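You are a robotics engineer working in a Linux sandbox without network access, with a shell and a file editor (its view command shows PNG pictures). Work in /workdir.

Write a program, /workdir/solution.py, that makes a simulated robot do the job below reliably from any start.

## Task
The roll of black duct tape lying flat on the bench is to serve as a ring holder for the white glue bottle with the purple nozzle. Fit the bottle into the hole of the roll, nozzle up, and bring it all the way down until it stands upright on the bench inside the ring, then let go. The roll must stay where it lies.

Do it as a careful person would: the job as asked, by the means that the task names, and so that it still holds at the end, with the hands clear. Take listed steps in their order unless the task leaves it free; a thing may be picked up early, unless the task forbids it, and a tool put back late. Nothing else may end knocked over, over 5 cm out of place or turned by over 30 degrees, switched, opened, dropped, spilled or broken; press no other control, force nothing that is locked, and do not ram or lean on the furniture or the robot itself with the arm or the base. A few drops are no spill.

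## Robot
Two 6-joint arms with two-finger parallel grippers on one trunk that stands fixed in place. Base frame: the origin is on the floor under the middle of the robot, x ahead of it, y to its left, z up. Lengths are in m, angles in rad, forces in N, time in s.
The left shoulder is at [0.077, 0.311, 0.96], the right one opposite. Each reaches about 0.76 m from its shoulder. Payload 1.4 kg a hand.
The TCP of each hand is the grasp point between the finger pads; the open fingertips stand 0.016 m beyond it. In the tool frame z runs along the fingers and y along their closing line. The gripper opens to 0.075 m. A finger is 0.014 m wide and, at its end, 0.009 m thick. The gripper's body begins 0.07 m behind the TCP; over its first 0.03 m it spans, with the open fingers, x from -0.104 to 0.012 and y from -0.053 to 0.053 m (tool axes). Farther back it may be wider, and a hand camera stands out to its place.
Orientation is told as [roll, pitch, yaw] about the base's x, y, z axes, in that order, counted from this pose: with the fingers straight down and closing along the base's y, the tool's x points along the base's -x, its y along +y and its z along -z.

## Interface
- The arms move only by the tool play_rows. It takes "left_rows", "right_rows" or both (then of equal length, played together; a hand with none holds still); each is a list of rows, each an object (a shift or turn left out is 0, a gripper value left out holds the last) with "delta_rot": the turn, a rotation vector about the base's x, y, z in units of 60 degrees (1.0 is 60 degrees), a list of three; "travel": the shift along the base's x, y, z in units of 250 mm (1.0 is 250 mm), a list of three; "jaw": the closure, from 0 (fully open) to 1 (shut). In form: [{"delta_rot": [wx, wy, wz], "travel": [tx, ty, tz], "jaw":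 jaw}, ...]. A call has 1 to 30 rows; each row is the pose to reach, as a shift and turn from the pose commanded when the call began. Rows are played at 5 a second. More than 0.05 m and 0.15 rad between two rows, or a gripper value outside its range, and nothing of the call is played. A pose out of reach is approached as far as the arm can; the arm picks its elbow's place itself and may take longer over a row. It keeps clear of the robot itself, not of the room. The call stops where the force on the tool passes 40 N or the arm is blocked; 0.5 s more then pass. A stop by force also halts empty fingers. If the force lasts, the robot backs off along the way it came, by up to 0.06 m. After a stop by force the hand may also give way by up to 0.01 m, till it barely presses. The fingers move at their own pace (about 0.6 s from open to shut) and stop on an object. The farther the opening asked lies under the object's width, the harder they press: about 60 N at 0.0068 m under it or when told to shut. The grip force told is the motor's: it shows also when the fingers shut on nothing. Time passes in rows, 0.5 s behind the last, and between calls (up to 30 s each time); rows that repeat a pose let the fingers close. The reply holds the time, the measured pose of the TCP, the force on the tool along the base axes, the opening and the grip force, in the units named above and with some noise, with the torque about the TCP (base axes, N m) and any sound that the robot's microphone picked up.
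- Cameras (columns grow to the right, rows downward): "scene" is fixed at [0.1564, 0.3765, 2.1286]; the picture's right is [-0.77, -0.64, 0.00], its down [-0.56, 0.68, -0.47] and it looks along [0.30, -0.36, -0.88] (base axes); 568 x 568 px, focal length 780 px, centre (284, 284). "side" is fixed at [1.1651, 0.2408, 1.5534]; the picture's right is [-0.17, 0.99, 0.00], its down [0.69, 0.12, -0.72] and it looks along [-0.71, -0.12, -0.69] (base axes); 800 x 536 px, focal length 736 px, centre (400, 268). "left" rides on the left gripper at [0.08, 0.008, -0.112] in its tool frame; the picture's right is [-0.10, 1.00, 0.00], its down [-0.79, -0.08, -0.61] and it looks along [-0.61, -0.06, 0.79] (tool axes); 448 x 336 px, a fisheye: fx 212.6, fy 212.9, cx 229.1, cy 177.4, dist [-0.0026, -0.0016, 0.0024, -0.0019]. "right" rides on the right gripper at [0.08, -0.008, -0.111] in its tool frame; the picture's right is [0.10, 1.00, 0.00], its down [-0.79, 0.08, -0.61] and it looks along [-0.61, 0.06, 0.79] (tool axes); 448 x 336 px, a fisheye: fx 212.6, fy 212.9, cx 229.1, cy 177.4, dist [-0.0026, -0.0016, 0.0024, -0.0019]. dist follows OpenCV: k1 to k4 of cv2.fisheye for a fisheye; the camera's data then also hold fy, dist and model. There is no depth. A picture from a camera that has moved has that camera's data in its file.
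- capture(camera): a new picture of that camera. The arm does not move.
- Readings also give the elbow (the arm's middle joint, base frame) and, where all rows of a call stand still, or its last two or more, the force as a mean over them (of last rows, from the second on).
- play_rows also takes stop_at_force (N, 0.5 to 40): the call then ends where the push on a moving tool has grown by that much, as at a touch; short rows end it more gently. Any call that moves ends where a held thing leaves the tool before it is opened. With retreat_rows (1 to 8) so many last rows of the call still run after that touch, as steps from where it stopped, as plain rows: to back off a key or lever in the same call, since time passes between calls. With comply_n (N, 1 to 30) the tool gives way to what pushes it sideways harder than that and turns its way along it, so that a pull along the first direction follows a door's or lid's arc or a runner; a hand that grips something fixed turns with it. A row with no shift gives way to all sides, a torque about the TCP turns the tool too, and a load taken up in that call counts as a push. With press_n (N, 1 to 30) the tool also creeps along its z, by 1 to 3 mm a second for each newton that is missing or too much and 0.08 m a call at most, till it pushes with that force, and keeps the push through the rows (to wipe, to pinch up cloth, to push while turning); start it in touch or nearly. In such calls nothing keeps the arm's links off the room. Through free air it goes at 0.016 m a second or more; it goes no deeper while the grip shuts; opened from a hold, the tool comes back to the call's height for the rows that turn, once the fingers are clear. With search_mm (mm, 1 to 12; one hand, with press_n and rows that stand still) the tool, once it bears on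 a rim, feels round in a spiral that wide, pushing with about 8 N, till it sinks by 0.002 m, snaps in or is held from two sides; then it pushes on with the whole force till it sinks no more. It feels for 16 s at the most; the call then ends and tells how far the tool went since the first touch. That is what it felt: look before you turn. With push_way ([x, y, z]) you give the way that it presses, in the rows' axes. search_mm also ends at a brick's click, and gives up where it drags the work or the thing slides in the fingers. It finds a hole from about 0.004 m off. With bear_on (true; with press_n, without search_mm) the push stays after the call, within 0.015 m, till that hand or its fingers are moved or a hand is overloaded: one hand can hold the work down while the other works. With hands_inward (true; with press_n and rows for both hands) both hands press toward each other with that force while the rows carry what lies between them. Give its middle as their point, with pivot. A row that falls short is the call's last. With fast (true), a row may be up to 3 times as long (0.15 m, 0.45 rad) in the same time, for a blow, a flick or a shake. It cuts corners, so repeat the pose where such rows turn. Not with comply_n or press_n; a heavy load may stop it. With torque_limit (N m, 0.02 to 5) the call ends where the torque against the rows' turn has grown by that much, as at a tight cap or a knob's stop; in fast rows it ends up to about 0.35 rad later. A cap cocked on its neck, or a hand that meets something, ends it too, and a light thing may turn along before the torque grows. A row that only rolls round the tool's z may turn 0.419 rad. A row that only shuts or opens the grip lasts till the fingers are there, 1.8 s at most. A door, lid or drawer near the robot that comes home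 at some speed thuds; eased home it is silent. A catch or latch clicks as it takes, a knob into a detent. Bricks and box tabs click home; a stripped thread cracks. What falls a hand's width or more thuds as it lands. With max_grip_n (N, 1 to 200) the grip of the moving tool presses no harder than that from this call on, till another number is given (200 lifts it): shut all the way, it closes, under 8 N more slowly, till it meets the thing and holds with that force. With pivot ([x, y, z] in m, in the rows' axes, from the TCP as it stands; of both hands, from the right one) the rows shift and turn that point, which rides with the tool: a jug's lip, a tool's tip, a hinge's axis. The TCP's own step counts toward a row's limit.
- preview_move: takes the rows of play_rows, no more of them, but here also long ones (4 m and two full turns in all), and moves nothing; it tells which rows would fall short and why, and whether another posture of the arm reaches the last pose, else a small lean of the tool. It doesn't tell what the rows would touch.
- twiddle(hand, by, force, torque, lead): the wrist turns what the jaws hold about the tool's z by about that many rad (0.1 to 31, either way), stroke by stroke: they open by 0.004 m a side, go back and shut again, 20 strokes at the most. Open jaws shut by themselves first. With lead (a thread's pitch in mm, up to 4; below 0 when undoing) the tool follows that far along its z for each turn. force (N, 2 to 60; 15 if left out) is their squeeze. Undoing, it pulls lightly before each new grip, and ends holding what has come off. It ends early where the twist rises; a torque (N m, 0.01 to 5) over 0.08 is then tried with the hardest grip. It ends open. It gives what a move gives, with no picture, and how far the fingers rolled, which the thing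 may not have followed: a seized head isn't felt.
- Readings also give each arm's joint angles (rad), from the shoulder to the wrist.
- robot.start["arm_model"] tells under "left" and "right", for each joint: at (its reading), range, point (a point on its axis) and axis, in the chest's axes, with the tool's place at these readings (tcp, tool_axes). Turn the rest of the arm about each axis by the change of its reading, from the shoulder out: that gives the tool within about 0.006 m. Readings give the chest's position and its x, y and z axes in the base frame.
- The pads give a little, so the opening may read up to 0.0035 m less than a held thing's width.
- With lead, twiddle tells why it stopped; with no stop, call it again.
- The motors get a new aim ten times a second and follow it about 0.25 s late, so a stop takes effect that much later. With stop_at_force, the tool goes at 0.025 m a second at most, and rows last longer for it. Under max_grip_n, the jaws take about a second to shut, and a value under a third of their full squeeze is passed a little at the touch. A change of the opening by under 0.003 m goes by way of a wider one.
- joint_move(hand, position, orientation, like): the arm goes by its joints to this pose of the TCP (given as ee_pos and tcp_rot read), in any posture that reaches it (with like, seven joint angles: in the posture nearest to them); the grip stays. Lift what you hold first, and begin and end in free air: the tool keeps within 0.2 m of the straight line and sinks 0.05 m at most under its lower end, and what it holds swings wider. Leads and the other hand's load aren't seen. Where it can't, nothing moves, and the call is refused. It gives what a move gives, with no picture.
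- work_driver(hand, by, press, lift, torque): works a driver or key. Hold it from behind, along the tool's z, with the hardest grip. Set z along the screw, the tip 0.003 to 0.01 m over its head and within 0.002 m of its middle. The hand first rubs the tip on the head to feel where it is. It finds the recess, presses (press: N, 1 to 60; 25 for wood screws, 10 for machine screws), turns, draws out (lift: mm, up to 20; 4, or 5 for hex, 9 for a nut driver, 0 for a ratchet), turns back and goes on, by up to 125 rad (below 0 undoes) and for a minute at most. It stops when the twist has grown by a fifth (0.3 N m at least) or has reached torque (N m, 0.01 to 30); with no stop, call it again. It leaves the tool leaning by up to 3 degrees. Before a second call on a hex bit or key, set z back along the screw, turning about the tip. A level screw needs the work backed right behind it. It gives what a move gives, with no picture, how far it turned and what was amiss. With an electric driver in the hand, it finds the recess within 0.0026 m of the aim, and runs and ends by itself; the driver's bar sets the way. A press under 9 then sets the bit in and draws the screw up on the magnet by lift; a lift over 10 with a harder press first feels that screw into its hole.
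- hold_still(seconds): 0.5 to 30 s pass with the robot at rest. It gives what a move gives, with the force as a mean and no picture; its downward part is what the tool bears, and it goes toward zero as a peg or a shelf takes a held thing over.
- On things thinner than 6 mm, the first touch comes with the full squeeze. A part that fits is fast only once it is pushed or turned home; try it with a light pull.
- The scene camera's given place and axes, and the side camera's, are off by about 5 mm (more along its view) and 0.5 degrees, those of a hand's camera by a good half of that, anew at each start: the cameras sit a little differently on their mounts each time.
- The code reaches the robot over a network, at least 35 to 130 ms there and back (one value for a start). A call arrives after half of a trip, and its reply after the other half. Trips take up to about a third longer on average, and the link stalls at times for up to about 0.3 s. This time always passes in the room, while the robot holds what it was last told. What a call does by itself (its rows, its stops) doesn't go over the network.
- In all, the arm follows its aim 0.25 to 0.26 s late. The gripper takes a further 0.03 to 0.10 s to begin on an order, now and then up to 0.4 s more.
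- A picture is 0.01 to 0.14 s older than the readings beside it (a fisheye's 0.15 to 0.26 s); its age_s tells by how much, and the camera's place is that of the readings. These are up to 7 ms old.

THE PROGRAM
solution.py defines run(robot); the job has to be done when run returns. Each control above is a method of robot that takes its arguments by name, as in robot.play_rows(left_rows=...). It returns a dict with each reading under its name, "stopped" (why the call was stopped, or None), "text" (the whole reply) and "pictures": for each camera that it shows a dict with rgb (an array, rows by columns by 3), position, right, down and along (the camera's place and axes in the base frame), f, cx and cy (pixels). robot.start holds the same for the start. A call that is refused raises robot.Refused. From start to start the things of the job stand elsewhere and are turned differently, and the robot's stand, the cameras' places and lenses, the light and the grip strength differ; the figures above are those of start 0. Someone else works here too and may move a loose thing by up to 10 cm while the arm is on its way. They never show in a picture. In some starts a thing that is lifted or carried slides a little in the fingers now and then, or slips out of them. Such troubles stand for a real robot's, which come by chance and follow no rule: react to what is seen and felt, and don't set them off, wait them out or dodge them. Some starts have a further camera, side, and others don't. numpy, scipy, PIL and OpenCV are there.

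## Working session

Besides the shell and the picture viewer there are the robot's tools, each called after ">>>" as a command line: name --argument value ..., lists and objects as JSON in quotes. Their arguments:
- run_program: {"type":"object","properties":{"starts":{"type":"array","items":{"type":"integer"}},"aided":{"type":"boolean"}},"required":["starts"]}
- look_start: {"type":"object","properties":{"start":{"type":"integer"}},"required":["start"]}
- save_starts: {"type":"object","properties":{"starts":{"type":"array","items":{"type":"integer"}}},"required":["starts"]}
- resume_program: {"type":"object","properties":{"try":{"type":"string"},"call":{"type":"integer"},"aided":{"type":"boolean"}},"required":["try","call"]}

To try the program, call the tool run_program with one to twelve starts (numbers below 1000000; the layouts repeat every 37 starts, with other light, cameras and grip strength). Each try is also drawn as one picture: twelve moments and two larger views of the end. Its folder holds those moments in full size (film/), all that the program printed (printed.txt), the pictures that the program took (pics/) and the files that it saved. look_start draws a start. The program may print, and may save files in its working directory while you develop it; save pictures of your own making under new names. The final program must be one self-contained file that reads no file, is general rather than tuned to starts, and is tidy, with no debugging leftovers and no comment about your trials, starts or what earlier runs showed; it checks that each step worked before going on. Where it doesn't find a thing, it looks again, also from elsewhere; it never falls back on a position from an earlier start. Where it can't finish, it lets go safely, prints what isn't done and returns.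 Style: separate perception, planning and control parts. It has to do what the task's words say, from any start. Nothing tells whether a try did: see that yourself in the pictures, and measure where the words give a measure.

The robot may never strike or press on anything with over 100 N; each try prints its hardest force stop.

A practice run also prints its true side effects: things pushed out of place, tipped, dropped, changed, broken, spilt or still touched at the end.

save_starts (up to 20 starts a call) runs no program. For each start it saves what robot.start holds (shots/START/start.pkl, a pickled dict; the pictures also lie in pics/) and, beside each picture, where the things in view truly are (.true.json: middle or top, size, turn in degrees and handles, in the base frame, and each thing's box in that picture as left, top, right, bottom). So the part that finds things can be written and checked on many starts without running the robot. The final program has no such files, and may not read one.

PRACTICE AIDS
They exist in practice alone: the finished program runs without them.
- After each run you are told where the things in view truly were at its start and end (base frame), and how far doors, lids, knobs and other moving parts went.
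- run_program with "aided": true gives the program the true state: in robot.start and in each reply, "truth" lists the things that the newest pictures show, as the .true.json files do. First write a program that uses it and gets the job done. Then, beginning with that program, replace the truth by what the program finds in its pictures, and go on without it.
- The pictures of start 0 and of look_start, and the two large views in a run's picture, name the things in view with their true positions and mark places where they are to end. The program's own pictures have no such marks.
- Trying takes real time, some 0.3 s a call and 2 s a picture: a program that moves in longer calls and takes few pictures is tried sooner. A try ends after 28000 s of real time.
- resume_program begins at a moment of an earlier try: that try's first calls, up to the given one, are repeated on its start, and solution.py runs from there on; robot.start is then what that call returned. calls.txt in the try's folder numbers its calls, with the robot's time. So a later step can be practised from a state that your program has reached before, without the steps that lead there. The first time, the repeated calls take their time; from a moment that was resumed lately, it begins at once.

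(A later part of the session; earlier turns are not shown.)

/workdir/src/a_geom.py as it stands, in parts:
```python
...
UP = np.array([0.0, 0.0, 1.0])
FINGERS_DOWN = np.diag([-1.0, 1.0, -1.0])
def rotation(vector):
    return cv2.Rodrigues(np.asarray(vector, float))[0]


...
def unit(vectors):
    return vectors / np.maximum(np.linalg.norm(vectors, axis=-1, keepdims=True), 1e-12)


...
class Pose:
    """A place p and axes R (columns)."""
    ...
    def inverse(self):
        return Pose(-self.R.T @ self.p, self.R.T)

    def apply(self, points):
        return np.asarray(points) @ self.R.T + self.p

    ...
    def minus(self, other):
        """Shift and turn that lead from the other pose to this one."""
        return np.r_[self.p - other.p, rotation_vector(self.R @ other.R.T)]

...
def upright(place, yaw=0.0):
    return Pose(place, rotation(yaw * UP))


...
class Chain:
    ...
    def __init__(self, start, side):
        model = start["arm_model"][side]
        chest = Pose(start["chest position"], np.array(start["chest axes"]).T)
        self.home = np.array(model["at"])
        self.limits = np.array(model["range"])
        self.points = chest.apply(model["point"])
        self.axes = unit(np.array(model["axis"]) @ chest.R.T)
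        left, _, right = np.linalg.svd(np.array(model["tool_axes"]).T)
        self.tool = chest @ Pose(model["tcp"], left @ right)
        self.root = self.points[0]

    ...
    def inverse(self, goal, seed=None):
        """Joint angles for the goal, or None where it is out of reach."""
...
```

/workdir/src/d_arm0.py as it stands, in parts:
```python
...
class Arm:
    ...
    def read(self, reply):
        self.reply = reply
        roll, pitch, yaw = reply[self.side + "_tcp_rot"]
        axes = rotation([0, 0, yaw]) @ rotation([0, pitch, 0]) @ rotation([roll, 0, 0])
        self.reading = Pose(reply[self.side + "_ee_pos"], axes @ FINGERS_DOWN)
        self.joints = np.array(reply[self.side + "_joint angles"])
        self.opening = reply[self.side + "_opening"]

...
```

View /workdir/v/a.png

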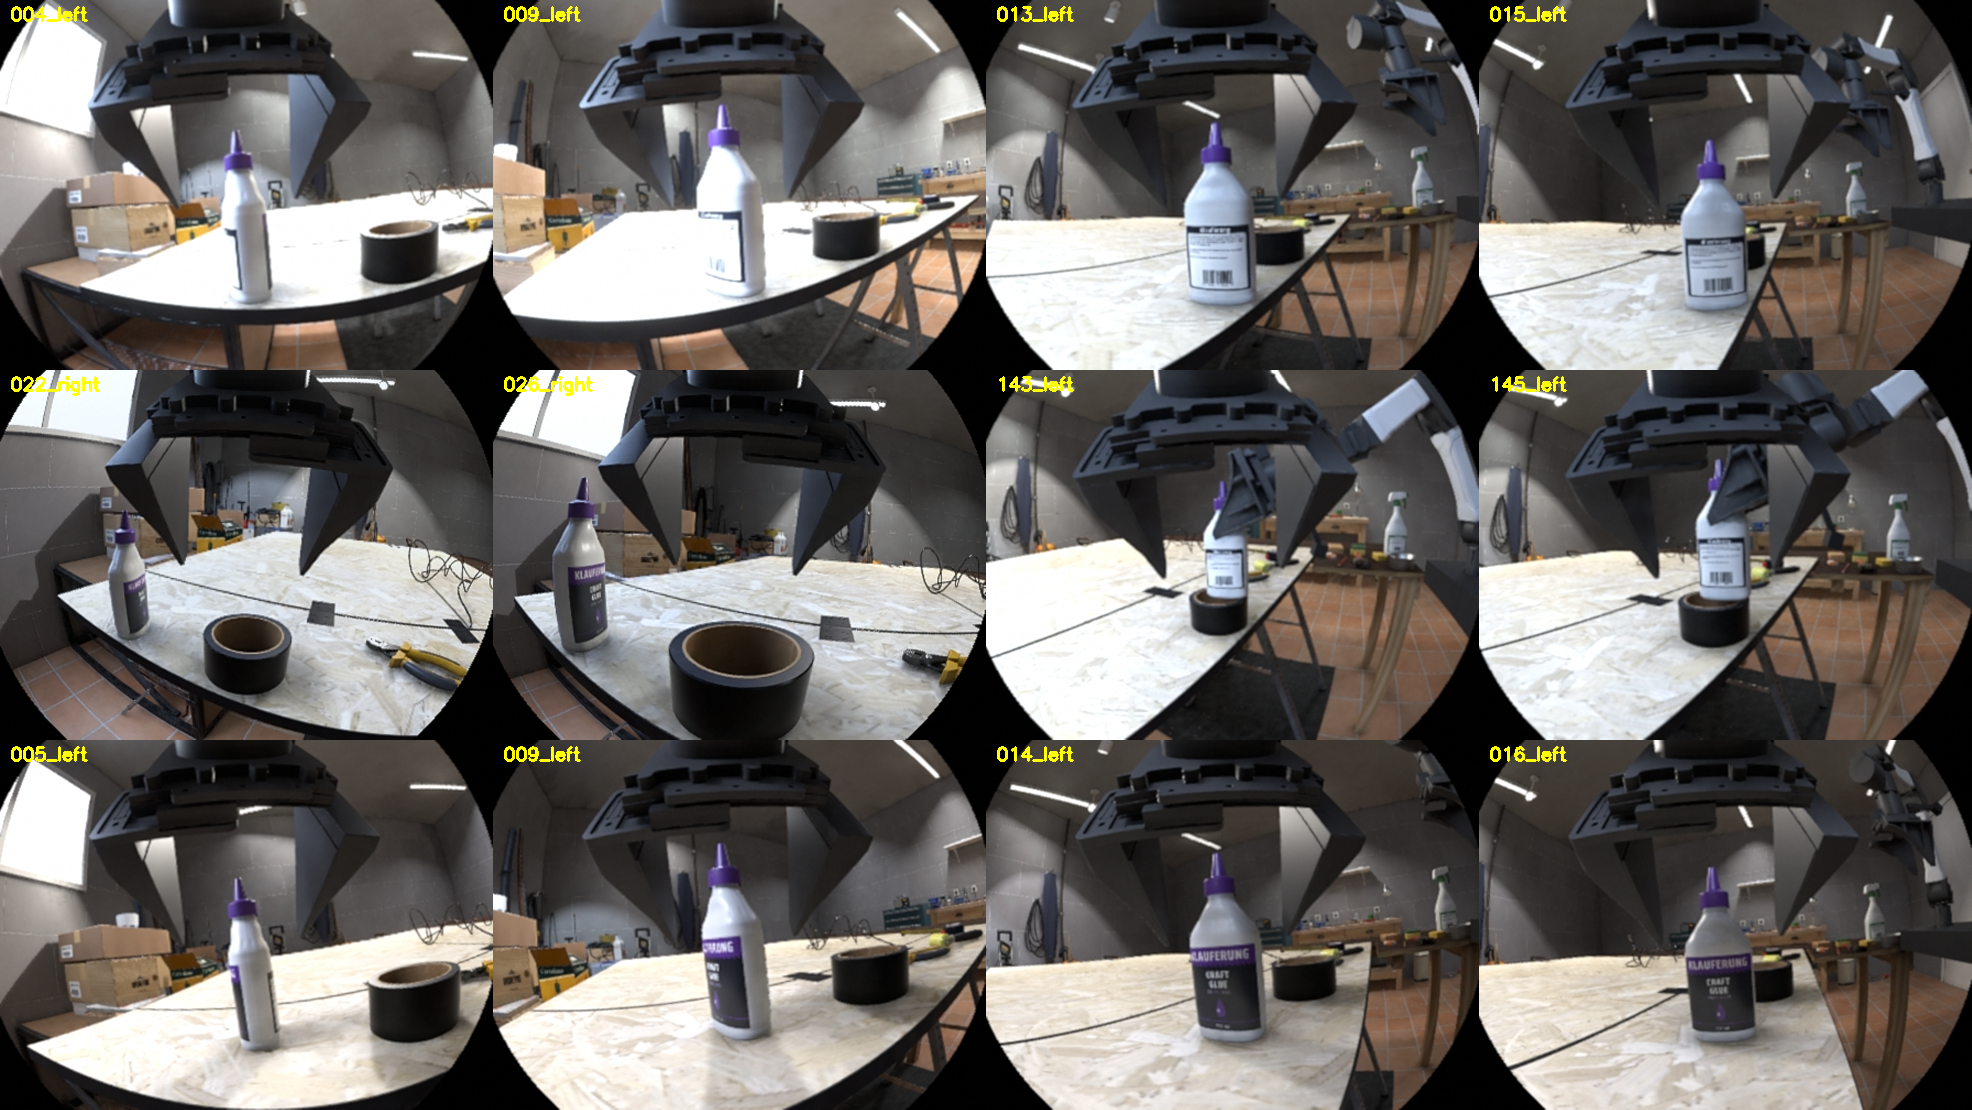

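```bash
cd /workdir; cat > src/b_shapes.py <<'E'


# ----------------------------------------------------------------------------
# Shapes of the things
# ----------------------------------------------------------------------------

# What an edge looks like, going from its inner to its outer side.
ANY_STEP, PURPLE_ENDS, DARK_ENDS, BROWN_ENDS = range(4)


class Loft:
    """A solid of stacked superellipses: rows of height, half length, half width, exponent."""

    def __init__(self, rows, hole=0.0):
        self.rows, self.hole = np.array(rows), hole
        self.height = self.rows[-1, 0]
        self.centre = 0.5 * self.height * UP
        self.radius = np.hypot(0.5 * self.height, self.rows[:, 1].max())
        angles = np.linspace(0, 2 * np.pi, 121)
        points, normals = [], []
        for low, high in zip(self.rows[:-1], self.rows[1:]):
            count = 2 + int(np.linalg.norm((high - low)[:3]) / 0.0025)
            strip = np.array([self.section(row, angles) for row in np.linspace(low, high, count)])
            points.append(strip)
            normals.append(unit(np.cross(np.gradient(strip, axis=1), np.gradient(strip, axis=0))))
        ends = np.ones_like(points[0][:1]) * UP
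        self.points = np.concatenate([points[0][:1], *points, points[-1][-1:]])
        self.normals = np.concatenate([-ends, *normals, ends])
        self.marks = []

    @staticmethod
    def section(row, angles):
        z, a, b, n = row
        x, y = np.cos(angles), np.sin(angles)
        scale = (np.abs(x) ** n + np.abs(y) ** n) ** (-1 / n)
        return np.stack(np.broadcast_arrays(a * scale * x, b * scale * y, z), axis=-1)

    def row_at(self, z):
        return [z] + [np.interp(z, self.rows[:, 0], column) for column in self.rows.T[1:]]

    def contains(self, points):
        x, y, z = np.moveaxis(points, -1, 0)
        _, a, b, n = self.row_at(z)
        return ((z > 0) & (z < self.height) & (x * x + y * y >= self.hole ** 2)
                & (np.abs(x / a) ** n + np.abs(y / b) ** n < 1))

    def mark(self, points, facing, outward, kind):
        """Adds a line on the surface where the colour changes."""
        self.marks.append((points, np.gradient(points, axis=0), facing + 0 * points,
                           outward + 0 * points, kind))

    def outline_kind(self, points):
        raise NotImplementedError

    def edges(self, eye):
        """Points of the outline and the marks seen from the eye, the way across each, its kind."""
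        facing = np.sum(self.normals * (eye - self.points), axis=-1)
        points, across = [], []
        for a, b in ((np.s_[:, :-1], np.s_[:, 1:]), (np.s_[:-1], np.s_[1:])):
            flips = facing[a] * facing[b] < 0
            share = (facing[a][flips] / (facing[a][flips] - facing[b][flips]))[:, None]
            points.append((1 - share) * self.points[a][flips] + share * self.points[b][flips])
            across.append((1 - share) * self.normals[a][flips] + share * self.normals[b][flips])
        kinds = [self.outline_kind(part) for part in points]
        for line, tangent, normal, outward, kind in self.marks:
            sight = unit(eye - line)
            way = np.cross(tangent, sight)
            way *= np.sign(np.sum(way * outward, axis=1))[:, None]
            seen = np.sum(sight * normal, axis=1) > 0.25
            points.append(line[seen])
            across.append(way[seen])
            kinds.append(np.full(seen.sum(), kind))
        return np.concatenate(points), unit(np.concatenate(across)), np.concatenate(kinds)


class BottleShape(Loft):
    """The glue bottle: origin under its middle, x along its long side."""

    ROWS = [(0.0000, 0.0290, 0.0170, 2.6), (0.0020, 0.0318, 0.0198, 2.6),
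            (0.0060, 0.0330, 0.0210, 2.6), (0.0500, 0.0330, 0.0210, 2.6), (0.0970, 0.0330, 0.0210, 2.6),
            (0.1050, 0.0305, 0.0195, 2.5), (0.1130, 0.0250, 0.0170, 2.4), (0.1210, 0.0190, 0.0145, 2.2),
            (0.1280, 0.0140, 0.0130, 2.0), (0.1340, 0.0130, 0.0130, 2.0),
            (0.1345, 0.0150, 0.0150, 2.0), (0.1490, 0.0148, 0.0148, 2.0),
            (0.1510, 0.0075, 0.0075, 2.0), (0.1750, 0.0028, 0.0028, 2.0)]
    CAP_BOTTOM = 0.1345
    LABEL = (0.011, 0.088, 0.98)   # lower and upper edge, half angle round the body

    def __init__(self):
        super().__init__(self.ROWS)
        bottom, top, half = self.LABEL
        for side in (np.pi / 2, -np.pi / 2):
            for z, way in ((bottom, -UP), (top, UP)):
                line = self.section(self.row_at(z), side + np.linspace(-half, half, 36))
                self.mark(line, unit(np.cross(np.gradient(line, axis=0), UP)), way, DARK_ENDS)
            for sign in (-1, 1):
                heights = np.linspace(bottom + 0.002, top - 0.002, 36)
                line = self.section(self.row_at(heights), side + sign * half)
                onward = self.section(self.row_at(heights), side + sign * half + 0.01) - line
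                self.mark(line, unit(np.cross(onward, UP)), sign * onward, DARK_ENDS)
        rim = self.section(self.row_at(self.CAP_BOTTOM), np.linspace(0, 2 * np.pi, 60))
        self.mark(rim, unit(rim * [1, 1, 0]), -UP, PURPLE_ENDS)

    def outline_kind(self, points):
        return np.where(points[:, 2] > self.CAP_BOTTOM - 1e-4, PURPLE_ENDS, ANY_STEP)


class RollShape(Loft):
    """The tape roll: origin under the middle of its hole."""

    OUTER, CORE, HOLE, HEIGHT = 0.0485, 0.0390, 0.0360, 0.0500

    def __init__(self):
        super().__init__([(z, self.OUTER, self.OUTER, 2.0) for z in (0.0, self.HEIGHT)], self.HOLE)
        for radius, kind in ((self.CORE, BROWN_ENDS), (self.HOLE, DARK_ENDS)):
            line = self.section((self.HEIGHT, radius, radius, 2.0), np.linspace(0, 2 * np.pi, 120))
            self.mark(line, UP, line * [1, 1, 0], kind)

    def outline_kind(self, points):
        return np.full(len(points), DARK_ENDS)


class HandShape:
    """A rough solid of a gripper in its tool frame, for what it hides and what it may touch."""

    centre, radius = np.array([-0.04, 0.0, -0.07]), 0.125

    def __init__(self, opening):
        self.opening = opening

    def contains(self, points):
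        x, y, z = np.moveaxis(points, -1, 0)
        back = (0.016 - z) / 0.086
        beside = np.abs(y) - self.opening / 2
        fingers = ((back > -0.03) & (back < 1) & (x < 0.008 + 0.008 * back) & (x > -0.008 - 0.06 * back)
                   & (beside > 0) & (beside < 0.010 + 0.03 * back))
        body = (z < -0.068) & (z > -0.2) & (x < 0.018) & (x > -0.104) & (np.abs(y) < 0.06)
        return fingers | body


BOTTLE, ROLL = BottleShape(), RollShape()
E
cat > src/c_fit.py <<'E'


# ----------------------------------------------------------------------------
# Perception: fitting the shapes to pictures
# ----------------------------------------------------------------------------

class Body:
    """Something whose pose a fit adjusts; a shape makes it show in the pictures."""

    def __init__(self, pose, shape=None):
        self.pose, self.shape = pose, shape


class Tie:
    """Belief that a body lies at a pose (in the base frame, or in another body's frame)."""

    def __init__(self, body, shift, turn, anchor=None):
        self.body, self.anchor = body, anchor
        self.pose = body.pose if anchor is None else anchor.pose.inverse() @ body.pose
        self.weights = 1 / np.r_[np.broadcast_to(shift, 3), np.broadcast_to(turn, 3)]

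    def error(self):
        expected = self.pose if self.anchor is None else self.anchor.pose @ self.pose
        return self.body.pose.minus(expected) * self.weights


class View(Body):
    """A picture with its camera; the pose's axes are right, down and along."""

    def __init__(self, picture):
        axes = np.column_stack([picture["right"], picture["down"], picture["along"]])
        left, _, right = np.linalg.svd(axes)
        super().__init__(Pose(picture["position"], left @ right))
        self.told = self.pose
        self.focal = np.array([picture["f"], picture.get("fy", picture["f"])], float)
        self.middle = np.array([picture["cx"], picture["cy"]], float) - 0.5
        self.fisheye = picture.get("model") == "fisheye"
        self.dist = np.array(picture.get("dist", ()), float)
        self.hands = []
        self.rgb = picture["rgb"]
        red, green, blue = np.moveaxis(cv2.GaussianBlur(self.rgb.astype(np.float32), (0, 0), 0.6), -1, 0)
        grey = (red + green + blue) / 3
        purple = np.clip(np.minimum(blue - green, 2 * (red - green)) / (blue + 25), 0, 1)
        brown = np.clip((red - blue) / (red + 25), 0, 1)
        self.layers = np.dstack([grey / 255, purple, brown])

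    def project(self, points):
        local = (points - self.pose.p) @ self.pose.R
        off = np.maximum(np.linalg.norm(local[..., :2], axis=-1), 1e-9)
        if self.fisheye:
            angle = np.arctan2(off, local[..., 2])
            scale = angle * np.polyval(np.r_[self.dist[::-1], 1], np.minimum(angle, 1.3) ** 2) / off
        else:
            scale = 1 / np.maximum(local[..., 2], 1e-3)
        return local[..., :2] * scale[..., None] * self.focal + self.middle

    def ray(self, pixel):
        flat = (np.asarray(pixel, float) - self.middle) / self.focal
        off = max(np.linalg.norm(flat), 1e-9)
        return self.pose.R @ unit(np.r_[flat, off / np.tan(off) if self.fisheye else 1.0])

    def shows(self, pixels, margin=3):
        height, width = self.layers.shape[:2]
        inside = np.all((pixels > margin) & (pixels < np.array([width, height]) - 1 - margin), axis=-1)
        if self.fisheye:
            inside &= np.linalg.norm(pixels - self.middle, axis=-1) < 0.49 * width - margin
        return inside

    def sample(self, pixels):
        grid = pixels.reshape(len(pixels), -1, 2).astype(np.float32)
        values = cv2.remap(self.layers, grid, None, cv2.INTER_LINEAR, borderMode=cv2.BORDER_REPLICATE)
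        return values.reshape(pixels.shape[:-1] + (3,))

    def hidden(self, points, bodies):
        """Which points lie behind one of the bodies or one of the grippers."""
        result = np.zeros(len(points), bool)
        solids = [(body.pose, body.shape) for body in bodies]
        solids += [(anchor.pose @ tool, shape) for anchor, tool, shape in self.hands]
        for pose, shape in solids:
            frame = pose.inverse()
            local = frame.apply(points)
            sight = frame.apply(self.pose.p) - local
            length = np.linalg.norm(sight, axis=1)
            sight /= length[:, None]
            middle = np.sum((shape.centre - local) * sight, axis=1)
            half = shape.radius ** 2 - np.sum((shape.centre - local) ** 2, axis=1) + middle ** 2
            half = np.sqrt(np.maximum(half, 0))
            near, far = np.maximum(middle - half, 0.002), np.minimum(middle + half, length)
            rays = np.flatnonzero((far > near) & ~result)
            steps = np.linspace(near[rays], far[rays], 28, axis=1)
            result[rays] = shape.contains(local[rays, None] + steps[..., None] * sight[rays, None]).any(axis=1)
        return result


class Edges:
    """A body's edges as one view should show them, and the picture's steps near each."""

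    def __init__(self, view, body, bodies, reach):
        self.view, self.body = view, body
        local, across, kinds = body.shape.edges(body.pose.inverse().apply(view.pose.p))
        pixels = view.project(body.pose.apply(local))
        cells = np.round(pixels / 2.5).astype(int) @ [4, 40000] + kinds
        keep = np.unique(cells, return_index=True)[1]
        keep = keep[view.shows(pixels[keep])]
        keep = keep[~view.hidden(body.pose.apply(local[keep] + 0.0008 * across[keep]), bodies)]
        self.local, self.kinds, self.pixels = local[keep], kinds[keep], pixels[keep]
        self.count = len(keep)
        beside = view.project(body.pose.apply(self.local + 0.0005 * across[keep]))
        self.normals = unit(beside - self.pixels)
        self.offsets = np.arange(-reach, reach + 0.25, 0.5)
        self.strength = self.find_steps(reach) if self.count else np.zeros((0, len(self.offsets)))

    def find_steps(self, reach):
        """For each edge point and offset, how well a step of the right kind sits just there."""
        along = np.arange(-reach - 1.5, reach + 1.75, 0.5)
        line = self.pixels[:, None] + along[:, None] * self.normals[:, None]
        tangent = self.normals[:, None, ::-1] * [1, -1]
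        values = np.mean([self.view.sample(line + k * tangent) for k in (-1.2, 0.0, 1.2)], axis=0)
        grey, purple, brown = np.moveaxis(values[:, 4:] - values[:, :-4], -1, 0)
        grey = grey / (0.25 + 0.5 * values[..., 0].mean(axis=1, keepdims=True))
        response = np.choose(self.kinds[:, None], [
            np.sqrt(grey ** 2 + 0.2 * (purple ** 2 + brown ** 2)),
            np.maximum(-purple, 0) * (0.6 + 2 * np.abs(grey)),
            np.maximum(grey, 0),
            np.maximum(-brown - grey, 0) * (brown < 0)])
        before, here, after = response[:, :-2], response[:, 1:-1], response[:, 2:]
        peak = (here > before) & (here >= after) & self.view.shows(line[:, 3:-3], margin=1)
        self.places = self.offsets + peak * 0.25 * (after - before) / np.maximum(2 * here - before - after, 1e-6)
        self.rising = np.sign(grey[:, 1:-1])
        return peak * here ** 2 / (here ** 2 + 0.10 ** 2)

    def match(self, spread):
        """Offset from each edge point to the steps near it, and how far they are trusted."""
        pixels = self.view.project(self.body.pose.apply(self.local))
        gaps = self.places - np.sum((pixels - self.pixels) * self.normals, axis=1)[:, None]
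        votes = self.strength * np.exp(-0.5 * (gaps / spread) ** 2)
        total = votes.sum(axis=1)
        return np.sum(votes * gaps, axis=1) / (total + 1e-9), total / (total + 0.25)

    def slopes(self):
        """Pixels that each edge point moves across its edge for a shift of its point."""
        points = self.body.pose.apply(self.local)
        moved = self.view.project(points[:, None] + 1e-4 * np.eye(3)) - self.view.project(points)[:, None]
        return points, np.sum(moved * self.normals[:, None], axis=-1) / 1e-4

    def support(self):
        """For each edge point, how much better than chance the picture has a step on it."""
        if not self.count:
            return np.zeros(0)
        near = np.max(self.strength * np.exp(-0.5 * (self.places / 0.9) ** 2), axis=1)
        return near - 0.5 * self.strength.sum(axis=1) * 2.2 / (self.offsets[-1] - self.offsets[0])


def cross_matrix(v):
    return np.array([[0, -v[2], v[1]], [v[2], 0, -v[0]], [-v[1], v[0], 0]])


def fit(views, things, ties, spreads=(4.0, 2.5, 1.5, 1.0), scenery=()):
    """Moves all tied bodies till the things' edges lie on the pictures' steps.

    Returns the edges at the result, and the covariance of each tied body's pose.
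    """
    slots = {}
    for tie in ties:
        slots.setdefault(tie.body, slice(6 * len(slots), 6 * len(slots) + 6))
    size = 6 * len(slots)
    solids = [*things, *scenery]
    normal = np.eye(size)
    for spread in spreads:
        found = [Edges(view, thing, solids, int(2.5 * spread + 2)) for view in views for thing in things]
        found = [edges for edges in found if edges.count]
        for _ in range(4):
            rows, errors = [], []
            for tie in ties:
                row = np.zeros((6, size))
                row[:, slots[tie.body]] = np.eye(6)
                if tie.anchor in slots:
                    carried = np.eye(6)
                    carried[:3, 3:] = -cross_matrix(tie.body.pose.p - tie.anchor.pose.p)
                    row[:, slots[tie.anchor]] = -carried
                rows.append(row * tie.weights[:, None])
                errors.append(-tie.error())
            for edges in found:
                gaps, trust = edges.match(spread)
                points, slopes = edges.slopes()
                row = np.zeros((edges.count, size))
                for body, sign in ((edges.body, 1), (edges.view, -1)):
                    if body in slots:
                        row[:, slots[body]] = sign * np.hstack([slopes, np.cross(points - body.pose.p, slopes)])
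                weights = np.sqrt(trust) / (1.5 * spread)
                rows.append(row * weights[:, None])
                errors.append(gaps * weights)
            rows, errors = np.vstack(rows), np.concatenate(errors)
            normal = rows.T @ rows
            step = np.linalg.solve(normal, rows.T @ errors)
            for body, slot in slots.items():
                body.pose = body.pose.moved(step[slot][:3], step[slot][3:])
    covariance = np.linalg.inv(normal)
    found = {(view, thing): Edges(view, thing, solids, 5) for view in views for thing in things}
    return found, {body: covariance[slot, slot] for body, slot in slots.items()}
E
cat > dbg.py <<'E'
import pickle, numpy as np, cv2, glob, json
np.set_printoptions(precision=4,suppress=True,linewidth=200)
def load_src(*names):
    g={}
    exec(compile(''.join(open('src/'+n+'.py').read() for n in names),'srcall','exec'),g); return g
def thing(r,name):
    for t in r['truth']:
        if t['name']==name: return t
COL=[(0,255,0),(255,255,0),(255,0,0),(0,255,255)]
def draw(view,edges,sc=3,size=None,pad=15,label=''):
    im=cv2.resize(view.rgb,None,fx=sc,fy=sc,interpolation=cv2.INTER_CUBIC)
    P=[]
    for e in edges:
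        for p,k in zip(e.pixels,e.kinds):
            cv2.circle(im,tuple(np.round((p+0.5)*sc-0.5).astype(int)),1 if sc>2 else 0,COL[k],-1); P.append(p)
    if size and P:
        P=np.array(P); lo=np.maximum((P.min(0)-pad)*sc,0).astype(int); hi=((P.max(0)+pad)*sc).astype(int)
        im=im[lo[1]:hi[1],lo[0]:hi[0]]
    if size:
        f=min(size[0]/im.shape[1],size[1]/im.shape[0]); im=cv2.resize(im,None,fx=f,fy=f,interpolation=cv2.INTER_AREA)[:size[1],:size[0]]
    if view.fisheye: im=im[::-1,::-1]
    im=np.ascontiguousarray(im)
    if size: im=np.pad(im,((0,size[1]-im.shape[0]),(0,size[0]-im.shape[1]),(0,0)))
    cv2.putText(im,label,(3,14),0,0.45,(255,128,0),1)
    return im
def montage(ims,n,out):
    ims=list(ims)
    H=max(i.shape[0] for i in ims);W=max(i.shape[1] for i in ims)
    ims=[np.pad(i,((0,H-i.shape[0]),(0,W-i.shape[1]),(0,0))) for i in ims]
    while len(ims)%n: ims.append(ims[0]*0)
    cv2.imwrite(out,np.vstack([np.hstack(ims[k:k+n]) for k in range(0,len(ims),n)])[...,::-1])
E
cat > cal0.py <<'E'
from dbg import *
import time
globals().update(load_src('a_geom','b_shapes','c_fit'))
def handviews():
    out=[]
    for run in ('003_start27','005_start27','005_start5','005_start16'):
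        log=pickle.load(open(f'runs/{run}/log.pkl','rb')); last={}; 
        for e in log:
            if e[0]=='move': last=e[4]
            elif e[1] in('left','right'):
                b=thing(e[2],'glue bottle'); r=thing(e[2],'duct tape roll')
                if not b or b['centre'][2]<0.85 or not r: continue
                h=e[1]; roll,pitch,yaw=last[h+'_tcp_rot']
                tool=Pose(last[h+'_ee_pos'],rotation([0,0,yaw])@rotation([0,pitch,0])@rotation([roll,0,0])@FINGERS_DOWN)
                out.append(dict(run=run,h=h,pic=e[2]['pictures'][h],b=b,r=r,tool=tool,op=last[h+'_opening'],t=last['t']))
    return out
def setup(d):
    v=View(d['pic']); v.hands=[(v,v.pose.inverse()@d['tool'],HandShape(d['op']))]
    b=Body(upright(np.array(d['b']['centre'])-0.0875*UP,np.radians(d['b']['yaw'])),BOTTLE); r=Body(upright(np.r_[d['r']['centre'][:2],0.8]),ROLL)
    return v,b,r
if __name__=='__main__':
    D=handviews(); print(len(D)); ims=[]
    for i,d in enumerate(D):
        v,b,r=setup(d); t=time.time()
        held=d['op']<0.07
        ties=[Tie(v,0.008,0.06),Tie(b,0.0005,0.03 if held else [0.001,0.001,0.01])]
        E,_=fit([v],[b,r],ties,(10,7,5,3.5,2.5,1.5,1,1))
        err=v.pose.minus(v.told); d['pose']=v.pose; d['bp']=b.pose
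        tcp=(v.pose@v.hands[0][1]).p-d['tool'].p
        d['score']=[E[v,x].support().mean() if E[v,x].count else 0 for x in (b,r)]
        print(i,d['run'][4:],d['h'][0],d['t'],int(held),'tcp',(tcp*1000).round().astype(int),'rot',np.degrees(d['tool'].R.T@err[3:]).round(1),np.round(d['score'],2))
        ims.append(draw(v,E.values(),3,(490,400),label=str(i)))
    pickle.dump([(d['pose'].p,d['pose'].R,d['bp'].p,d['bp'].R,d['score']) for d in D],open('cal_poses.pkl','wb'))
    pickle.dump(ims,open('cal_ims.pkl','wb'))
    montage([ims[i] for i in (1,4,13,15,17,22,26,30)],4,'v/a.png'); print(time.time()-t)
E
python3 cal0.py
```

```text
82
0 start27 l 2.4 0 tcp [-15   4   3] rot [ 0.7  0.3 -2.4] [0.3 0.4]
1 start27 r 5.4 0 tcp [-8  5  8] rot [ 1.2 -1.8  2.6] [0.41 0.48]
2 start27 r 7.0 0 tcp [-11  -2   5] rot [-2.1 -4.1  0.4] [0.38 0.55]
3 start27 r 8.2 0 tcp [-10  -3   7] rot [-3.  -2.9  0.6] [0.37 0.6 ]
4 start27 r 9.4 0 tcp [-12  -3   7] rot [-3.8 -2.6  0.2] [0.41 0.6 ]
5 start27 r 32.3 0 tcp [-13  -1   7] rot [-3.7 -2.4  0.2] [0.42 0.58]
6 start27 r 34.3 0 tcp [ 14  13 -13] rot [-3.9  3.5 -5.1] [0.15 0.  ]
7 start27 r 37.6 1 tcp [-1  0  4] rot [-4.1  0.7 -5.9] [0.12 0.  ]
8 start27 r 39.6 1 tcp [-12   2   5] rot [-2.7 -4.9  1. ] [0.43 0.  ]
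9 start27 r 42.3 1 tcp [-16   1   6] rot [-2.3 -3.2  0.7] [0.42 0.52]
10 start27 l 42.3 0 tcp [ 5  4 -2] rot [ 3.5  1.8 -7. ] [0.17 0.11]
11 start27 r 43.7 1 tcp [-16   1   7] rot [-2.9 -3.1  1.2] [0.44 0.53]
12 start27 l 43.7 0 tcp [9 4 2] rot [-2.4 -1.3 -2.2] [0.57 0.14]
13 start27 l 2.4 0 tcp [-17   0  -2] rot [-0.5  1.5 -1.5] [0.33 0.44]
14 start27 l 4.5 0 tcp [ -7   3 -11] rot [-0.2 -0.7  0.4] [0.41 0.62]
15 start27 l 5.9 0 tcp [-7  1 -9] rot [-0.3  0.2 -0.2] [0.37 0.57]
16 start27 l 7.1 0 tcp [-8  1 -8] rot [-0.7  0.6 -1.4] [0.35 0.61]
17 start27 l 8.5 0 tcp [-7  2 -6] rot [ 0.4  1.5 -1.9] [0.35 0.54]
18 start27 l 9.7 0 tcp [-2 -1 10] rot [ 1.4  3.4 -2.3] [0.36 0.41]
19 start27 l 10.9 0 tcp [ 0 -7 13] rot [ 1.   3.3 -2.3] [0.28 0.66]
20 start27 l 13.6 0 tcp [-19   2  -2] rot [-0.5  1.2 -1.8] [0.36 0.41]
21 start27 r 18.3 0 tcp [-11   8   7] rot [ 1.2 -1.4  2.3] [0.55 0.67]
22 start27 r 19.5 0 tcp [-8  7  8] rot [ 0.9 -2.7  1.9] [0.47 0.58]
23 start27 r 20.5 0 tcp [-11   6   2] rot [ 1.  -0.9  2.2] [0.44 0.62]
24 start27 r 21.9 0 tcp [-8  6  7] rot [ 1.5 -1.9  2.3] [0.54 0.67]
25 start27 r 23.6 0 tcp [-10  -3   7] rot [-1.3 -2.9  2. ] [0.4  0.46]
26 start27 r 24.8 0 tcp [-16   0   7] rot [-0.5 -4.8  0.9] [0.36 0.63]
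27 start27 r 27.0 0 tcp [ 9 11 -8] rot [-6.2  3.9 -6.5] [0.12 0.  ]
28 start27 r 30.0 1 tcp [0 3 1] rot [-5.6  3.4 -7.3] [0.13 0.  ]
29 start27 r 31.6 1 tcp [-2  6  2] rot [-1.9  3.6  0.9] [0.09 0.  ]
30 start27 r 33.5 1 tcp [-14   3   6] rot [-3.6 -4.5  1.4] [0.39 0.  ]
31 start27 r 70.8 1 tcp [-14   2   7] rot [-3.5 -5.4  0.8] [0.38 0.  ]
32 start27 r 73.3 1 tcp [ 2 10  4] rot [-2.3 -3.2 -5.8] [0.09 0.  ]
33 start27 r 75.8 1 tcp [-13   3   9] rot [-2.7 -4.2  0.1] [0.39 0.  ]
34 start27 r 78.6 1 tcp [-2  8  6] rot [-4.3 -2.5 -5.5] [0.1 0. ]
35 start27 r 101.0 1 tcp [-14   3   7] rot [-3.8 -3.9  1.3] [0.39 0.  ]
36 start27 r 103.5 1 tcp [-10   6   7] rot [-3.2 -1.8  1.2] [0.4  0.48]
37 start27 l 106.7 0 tcp [-4  8  1] rot [ 1.9  1.9 -1.3] [0.32 0.51]
38 start27 l 107.9 0 tcp [-6 13 -1] rot [ 1.2  1.7 -1.1] [0.32 0.63]
39 start5 l 2.6 0 tcp [-14   1  10] rot [-3.1 -2.1  1.8] [0.41 0.42]
40 start5 l 4.7 0 tcp [-21  -4   5] rot [-2.7 -3.8  0.1] [0.52 0.76]
41 start5 l 6.1 0 tcp [-19   0   6] rot [-2.9 -3.6  1.3] [0.42 0.75]
42 start5 l 7.3 0 tcp [-11   2   7] rot [-2.8 -2.3  2.3] [0.41 0.75]
43 start5 l 8.7 0 tcp [-10   6   5] rot [-3.3 -2.   3.3] [0.35 0.76]
44 start5 l 9.9 0 tcp [-7  8  1] rot [-3.6 -1.3  3.2] [0.35 0.33]
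45 start5 l 11.3 0 tcp [-2 -5 14] rot [-3.3  4.9  2.7] [0.33 0.46]
46 start5 l 13.9 0 tcp [-14   4  11] rot [-3.3 -2.1  1.7] [0.42 0.42]
47 start5 r 18.7 0 tcp [-3 -7  6] rot [0.5 0.6 1.7] [0.46 0.6 ]
48 start5 r 19.9 0 tcp [-1 -6  4] rot [0.  0.9 1.4] [0.48 0.56]
49 start5 r 21.0 0 tcp [-4 -8 -3] rot [-0.5  1.9  1.3] [0.47 0.56]
50 start5 r 22.4 0 tcp [-4 -8  4] rot [0.1 0.1 1.5] [0.47 0.56]
51 start5 r 23.8 0 tcp [ -8 -16  -3] rot [-0.9 -1.3  0.8] [0.51 0.65]
52 start5 r 25.0 0 tcp [ -7 -15  -1] rot [-1.7 -1.1  0.3] [0.49 0.64]
53 start5 r 27.2 0 tcp [ -5 -12   0] rot [-3.8 -0.6 -0.5] [0.45 0.65]
54 start5 r 29.6 1 tcp [ -6 -10   0] rot [-0.8 -1.4  0.7] [0.44 0.75]
55 start5 r 32.1 1 tcp [ -5 -13   0] rot [-3.2 -0.   1.4] [0.49 0.33]
56 start16 l 3.2 0 tcp [-6  4 -4] rot [-2.9  1.5  1.1] [0.52 0.47]
57 start16 l 5.5 0 tcp [-4  6 -2] rot [-1.1 -1.9  2.6] [0.44 0.67]
58 start16 l 7.1 0 tcp [-4  3 -5] rot [-1.6 -0.4  2.1] [0.39 0.72]
59 start16 l 8.5 0 tcp [-4  3 -8] rot [-1.9  0.2  1.5] [0.43 0.7 ]
60 start16 l 10.1 0 tcp [ -2   3 -10] rot [-1.8  0.7  0.8] [0.43 0.72]
61 start16 l 11.5 0 tcp [ 0  3 -9] rot [-1.4  1.5  0.2] [0.43 0.74]
62 start16 l 13.1 0 tcp [-2  1 -8] rot [-0.5  2.7 -1.2] [0.47 0.69]
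63 start16 l 15.9 0 tcp [-7  4 -4] rot [-2.9  1.   1.1] [0.49 0.48]
64 start16 r 21.7 0 tcp [-6  4  4] rot [1.2 0.3 1.7] [0.44 0.66]
65 start16 r 23.1 0 tcp [-4  3  1] rot [0.6 0.2 1.7] [0.35 0.59]
66 start16 r 24.3 0 tcp [-4  3  0] rot [0.2 0.4 2.1] [0.35 0.61]
67 start16 r 25.9 0 tcp [-6  3  5] rot [0.9 0.3 2.2] [0.43 0.62]
68 start16 r 27.7 0 tcp [-3 -3  1] rot [-0.7 -0.9  2.3] [0.38 0.49]
69 start16 r 29.3 0 tcp [-6 -1  1] rot [ 1.7 -0.3  2.1] [0.42 0.8 ]
70 start16 r 31.7 0 tcp [-4  0  7] rot [1.2 5.7 1.4] [0.29 0.  ]
71 start16 r 34.5 1 tcp [-5 -2  0] rot [ 2.3 -1.8  2.9] [0.4 0. ]
72 start16 r 36.4 1 tcp [-4  0 -3] rot [ 2.1 -1.1  1.8] [0.4  0.46]
73 start16 r 38.9 1 tcp [-4  1 -1] rot [-0.3  1.8  1.5] [0.48 0.  ]
74 start16 r 80.9 1 tcp [-3  0  0] rot [0.8 2.  2.2] [0.49 0.  ]
75 start16 r 83.7 1 tcp [-5  1  0] rot [0.8 1.7 2.3] [0.48 0.  ]
76 start16 r 86.6 1 tcp [-4  0  0] rot [-0.4  2.   1.2] [0.38 0.  ]
77 start16 r 89.8 1 tcp [-4  2  1] rot [-0.5  1.   1.3] [0.52 0.  ]
78 start16 r 114.3 1 tcp [-4  2  0] rot [-0.4  1.4  1.5] [0.45 0.  ]
79 start16 r 116.9 1 tcp [-8  0  0] rot [ 0.  -1.9  2.1] [0.49 0.55]
80 start16 l 120.6 0 tcp [-2  6 -5] rot [-1.6  2.5  0.5] [0.41 0.48]
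81 start16 l 122.0 0 tcp [ 0  6 -6] rot [-1.3  2.8  0.1] [0.39 0.51]
0.688317060470581
```

View /workdir/v/a.png

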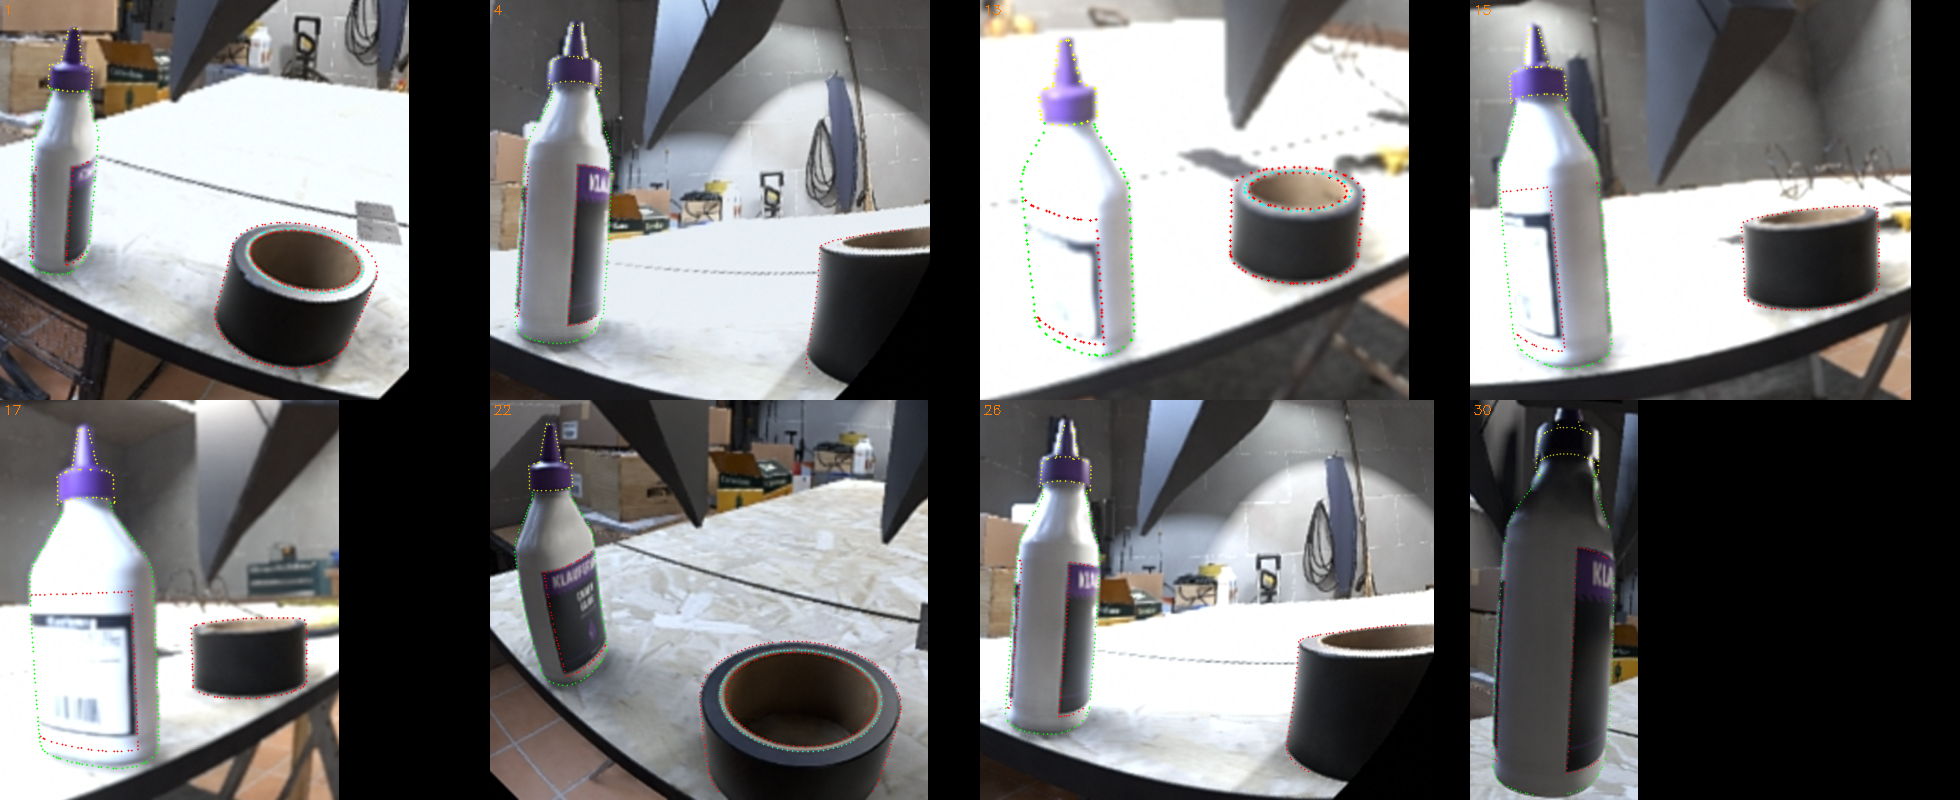

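```bash
cd /workdir; python3 - <<'E'
s=open('src/b_shapes.py').read()
s=s.replace('''    LABEL = (0.011, 0.088, 0.98)   # lower and upper edge, half angle round the body
''','''    # The two labels: angle round the body of the middle and to each side, lower and upper edge.
    LABELS = [(-np.pi / 2, 0.98, 0.011, 0.088), (np.pi / 2, 0.95, 0.014, 0.077)]
''').replace('''        bottom, top, half = self.LABEL
        for side in (np.pi / 2, -np.pi / 2):
''','''        for side, half, bottom, top in self.LABELS:
''').replace('''            self.mark(line, UP, line * [1, 1, 0], kind)
''','''            self.mark(line, UP, line * [1, 1, 0], kind)
        rim = self.section(self.rows[-1], np.linspace(0, 2 * np.pi, 120))
        self.mark(rim, unit(rim * [1, 1, 0]), UP, DARK_ENDS)
''')
open('src/b_shapes.py','w').write(s)
E
cat > cal1.py <<'E'
from cal0 import *
import cal0
D=handviews(); PO=pickle.load(open('cal_poses.pkl','rb'))
use=[i for i in range(len(D)) if PO[i][4][0]>0.31 and not 73<=i<=78 and i not in(10,12,45)]
rows=np.array([(0.0000, 0.0290, 0.0170, 2.6), (0.0015, 0.0315, 0.0195, 2.6),(0.0045, 0.0328, 0.0208, 2.6),(0.0085, 0.0330, 0.0210, 2.6),
 (0.0120, 0.0326, 0.0206, 2.6), (0.0920, 0.0326, 0.0206, 2.6), (0.0970, 0.0330, 0.0210, 2.6),(0.1020,0.032,0.0203,2.6),
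 (0.1080, 0.029, 0.0187, 2.5), (0.1150, 0.0240, 0.0165, 2.4), (0.1220, 0.0185, 0.0145, 2.2),
 (0.1280, 0.0140, 0.0130, 2.0), (0.1340, 0.0130, 0.0130, 2.0),
 (0.1345, 0.0150, 0.0150, 2.0), (0.1490, 0.0148, 0.0148, 2.0),
 (0.1510, 0.0075, 0.0075, 2.0), (0.1750, 0.0028, 0.0028, 2.0)])
K=len(rows); labels=np.array(BottleShape.LABELS); rollp=np.array([0.0485,0.039,0.036,0.05])
rows0=rows.copy()
# parameter list: (name, sigma)
P=[('a',k) for k in range(12)]+[('b',k) for k in range(12)]+[('r',k) for k in range(12,K)]+[('z',(12,13)),('z',(14,)),('z',(15,))]+[('n',tuple(range(8))),('n',(8,)),('n',(9,)),('n',(10,))]+[('L',(i,j)) for i in range(2) for j in (1,2,3)]+[('R',j) for j in range(4)]
sig=np.array([{'a':.001,'b':.001,'r':.001,'z':.002,'n':.4,'L':.1,'R':.001}[p[0]] for p in P]); sig[P.index(('R',0))]=sig[P.index(('R',3))]=0.0002
for k in (3,6): sig[P.index(('a',k))]=sig[P.index(('b',k))]=0.0002
tot=np.zeros(len(P))
def field(e,p):
    X=e.local; z=X[:,2]; d=np.zeros_like(X); t,k=p
    isb=isinstance(e.body.shape,BottleShape)
    if t=='R':
        if isb: return d
        r=np.hypot(X[:,0],X[:,1])
        if k==3: d[:,2]=z/rollp[3]
        else: d[:,:2]=(np.abs(r-rollp[k])<3e-4)[:,None]*X[:,:2]/r[:,None]
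        return d
    if not isb: return d
    hat=lambda ks: np.interp(z,rows[:,0],np.isin(np.arange(K),ks)*1.0)
    row=e.body.shape.row_at(z); phi=np.arctan2(X[:,1]/row[2],X[:,0]/row[1]); lab=e.kinds==DARK_ENDS
    if t in 'ar': d[:,0]=hat(k)*X[:,0]/row[1]
    if t in 'br': d[:,1]=hat(k)*X[:,1]/row[2]
    if t=='z': d[:,2]=hat(k)*~lab
    if t=='n': d=(Loft.section([z,row[1],row[2],row[3]+0.01*hat(k)],phi)-Loft.section(row,phi))/0.01
    if t=='L':
        i,j=k; m=lab&(X[:,1]*labels[i,0]>0); hor=np.min(np.abs(z[:,None]-labels[i,2:]),1)<1e-5
        if j==1: d=(m&~hor)[:,None]*(Loft.section(row,phi+0.01*np.sign(phi-labels[i,0]))-Loft.section(row,phi))/0.01
        else: d[:,2]=m&(np.abs(z-labels[i,j])<1e-5)
    return d
state={i:(Pose(*PO[i][:2]),Pose(*PO[i][2:4])) for i in use}
for it in range(5):
    BottleShape.ROWS=rows; BottleShape.CAP_BOTTOM=rows[13,0]; BottleShape.LABELS=labels
    RollShape.OUTER,RollShape.CORE,RollShape.HOLE,RollShape.HEIGHT=rollp
    cal0.BOTTLE=BottleShape(); cal0.ROLL=RollShape()
    H=np.diag(1/sig**2); g=-tot/sig**2; sc=[]; bl=[]; rms=[]
    for i in use:
        d=D[i]; v,b,r=setup(d); held=d['op']<0.07
        ties=[Tie(v,0.02,0.1),Tie(b,0.0005,0.03 if held else [0.001,0.001,0.007]),Tie(r,[0.0004,0.0004,0.0001],1e-4)]
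        v.pose,b.pose=state[i]
        E,_=fit([v],[b,r],ties,(2.5,1.5,1) if it==0 else (1,))
        state[i]=(v.pose,b.pose)
        J=[];R_=[]
        for k,t in enumerate(ties):
            row=np.zeros((6,19+len(P))); row[:,6*k:6*k+6]=np.diag(t.weights); J.append(row); R_.append(-t.error())
        row=np.zeros((1,19+len(P))); row[0,18]=1/0.4; J.append(row); R_.append([0])
        for k,x in ((1,b),(2,r)):
            e=E[v,x]
            if not e.count: continue
            gaps,tr=e.match(0.9); pts,sl=e.slopes(); row=np.zeros((e.count,19+len(P)))
            row[:,:6]=-np.hstack([sl,np.cross(pts-v.pose.p,sl)]); row[:,6*k:6*k+6]=np.hstack([sl,np.cross(pts-x.pose.p,sl)])
            j=np.argmax(e.strength*np.exp(-0.5*e.places**2),1); row[:,18]=-e.rising[np.arange(e.count),j]
            for j,p in enumerate(P): row[:,19+j]=np.sum((field(e,p)@x.pose.R.T)*sl,1)
            w=np.sqrt(tr)/1.0; J.append(row*w[:,None]); R_.append(gaps*w); rms.append(np.sqrt(np.sum(tr*gaps**2)/tr.sum()))
        J=np.vstack(J);R_=np.concatenate(R_); A=J.T@J; c=J.T@R_
        S=np.linalg.solve(A[:19,:19],np.c_[A[:19,19:],c[:19]]); bl.append(S[18,-1])
        H+=A[19:,19:]-A[19:,:19]@S[:,:-1]; g+=c[19:]-A[19:,:19]@S[:,-1]
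        sc.append(E[v,b].support().mean())
    st=np.linalg.solve(H,g); tot+=st
    for p,x in zip(P,st):
        t,k=p
        if t in 'ar': rows[k,1]+=x
        if t in 'br': rows[k,2]+=x
        if t=='z': rows[list(k),0]+=x
        if t=='n': rows[list(k),3]+=x
        if t=='L': labels[k]+=x
        if t=='R': rollp[k]+=x
    print(it,np.mean(sc),np.mean(rms),rollp,labels.ravel())
print(rows); print(np.round(bl,2))
E
python3 cal1.py
```

```text
0 0.43502370856420325 0.626756411807459 [0.0479 0.0399 0.0369 0.0497] [-1.5708  1.0516  0.0124  0.088   1.5708  0.9475  0.0149  0.0768]
1 0.5092782525490853 0.4998347927780053 [0.0479 0.0399 0.037  0.0496] [-1.5708  1.0822  0.0128  0.088   1.5708  0.9416  0.0154  0.0767]
2 0.5249980584660119 0.47571162448920923 [0.0478 0.0399 0.037  0.0496] [-1.5708  1.0925  0.0131  0.0882  1.5708  0.9371  0.0159  0.0769]
3 0.5279084907270041 0.4717113735274368 [0.0478 0.0399 0.037  0.0496] [-1.5708  1.0955  0.0131  0.0882  1.5708  0.9352  0.016   0.0769]
4 0.5286879379767812 0.4723160457561196 [0.0479 0.0399 0.037  0.0496] [-1.5708  1.0967  0.0132  0.0882  1.5708  0.9357  0.0161  0.0769]
[[0.     0.0301 0.0161 2.676 ]
 [0.0015 0.0322 0.0184 2.676 ]
 [0.0045 0.0325 0.0208 2.676 ]
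 [0.0085 0.0325 0.0204 2.676 ]
 [0.012  0.033  0.0209 2.676 ]
 [0.092  0.0333 0.0211 2.676 ]
 [0.097  0.0326 0.0206 2.676 ]
 [0.102  0.0305 0.0192 2.676 ]
 [0.108  0.0266 0.0167 2.5486]
 [0.115  0.0215 0.0152 2.6264]
 [0.122  0.0168 0.0147 2.233 ]
 [0.128  0.0132 0.013  2.    ]
 [0.1329 0.012  0.012  2.    ]
 [0.1334 0.0146 0.0146 2.    ]
 [0.1482 0.0147 0.0147 2.    ]
 [0.1513 0.0074 0.0074 2.    ]
 [0.175  0.0028 0.0028 2.    ]]
[ 0.23  0.35  0.29  0.28  0.32  0.27  0.23  0.21  0.44  0.42  0.28  0.31  0.23  0.24  0.46  0.2   0.09  0.1   0.24  0.27  0.31  0.31  0.32  0.31  0.35  0.16  0.11 -0.01  0.26  0.19  0.28  0.27  0.24
 -0.05  0.24  0.22  0.09  0.07  0.29  0.15  0.18 -0.02  0.02  0.11  0.28  0.43  0.2   0.15  0.19  0.09  0.08  0.3   0.22  0.04  0.02  0.21  0.14  0.15  0.31  0.37  0.16  0.16  0.01]
```

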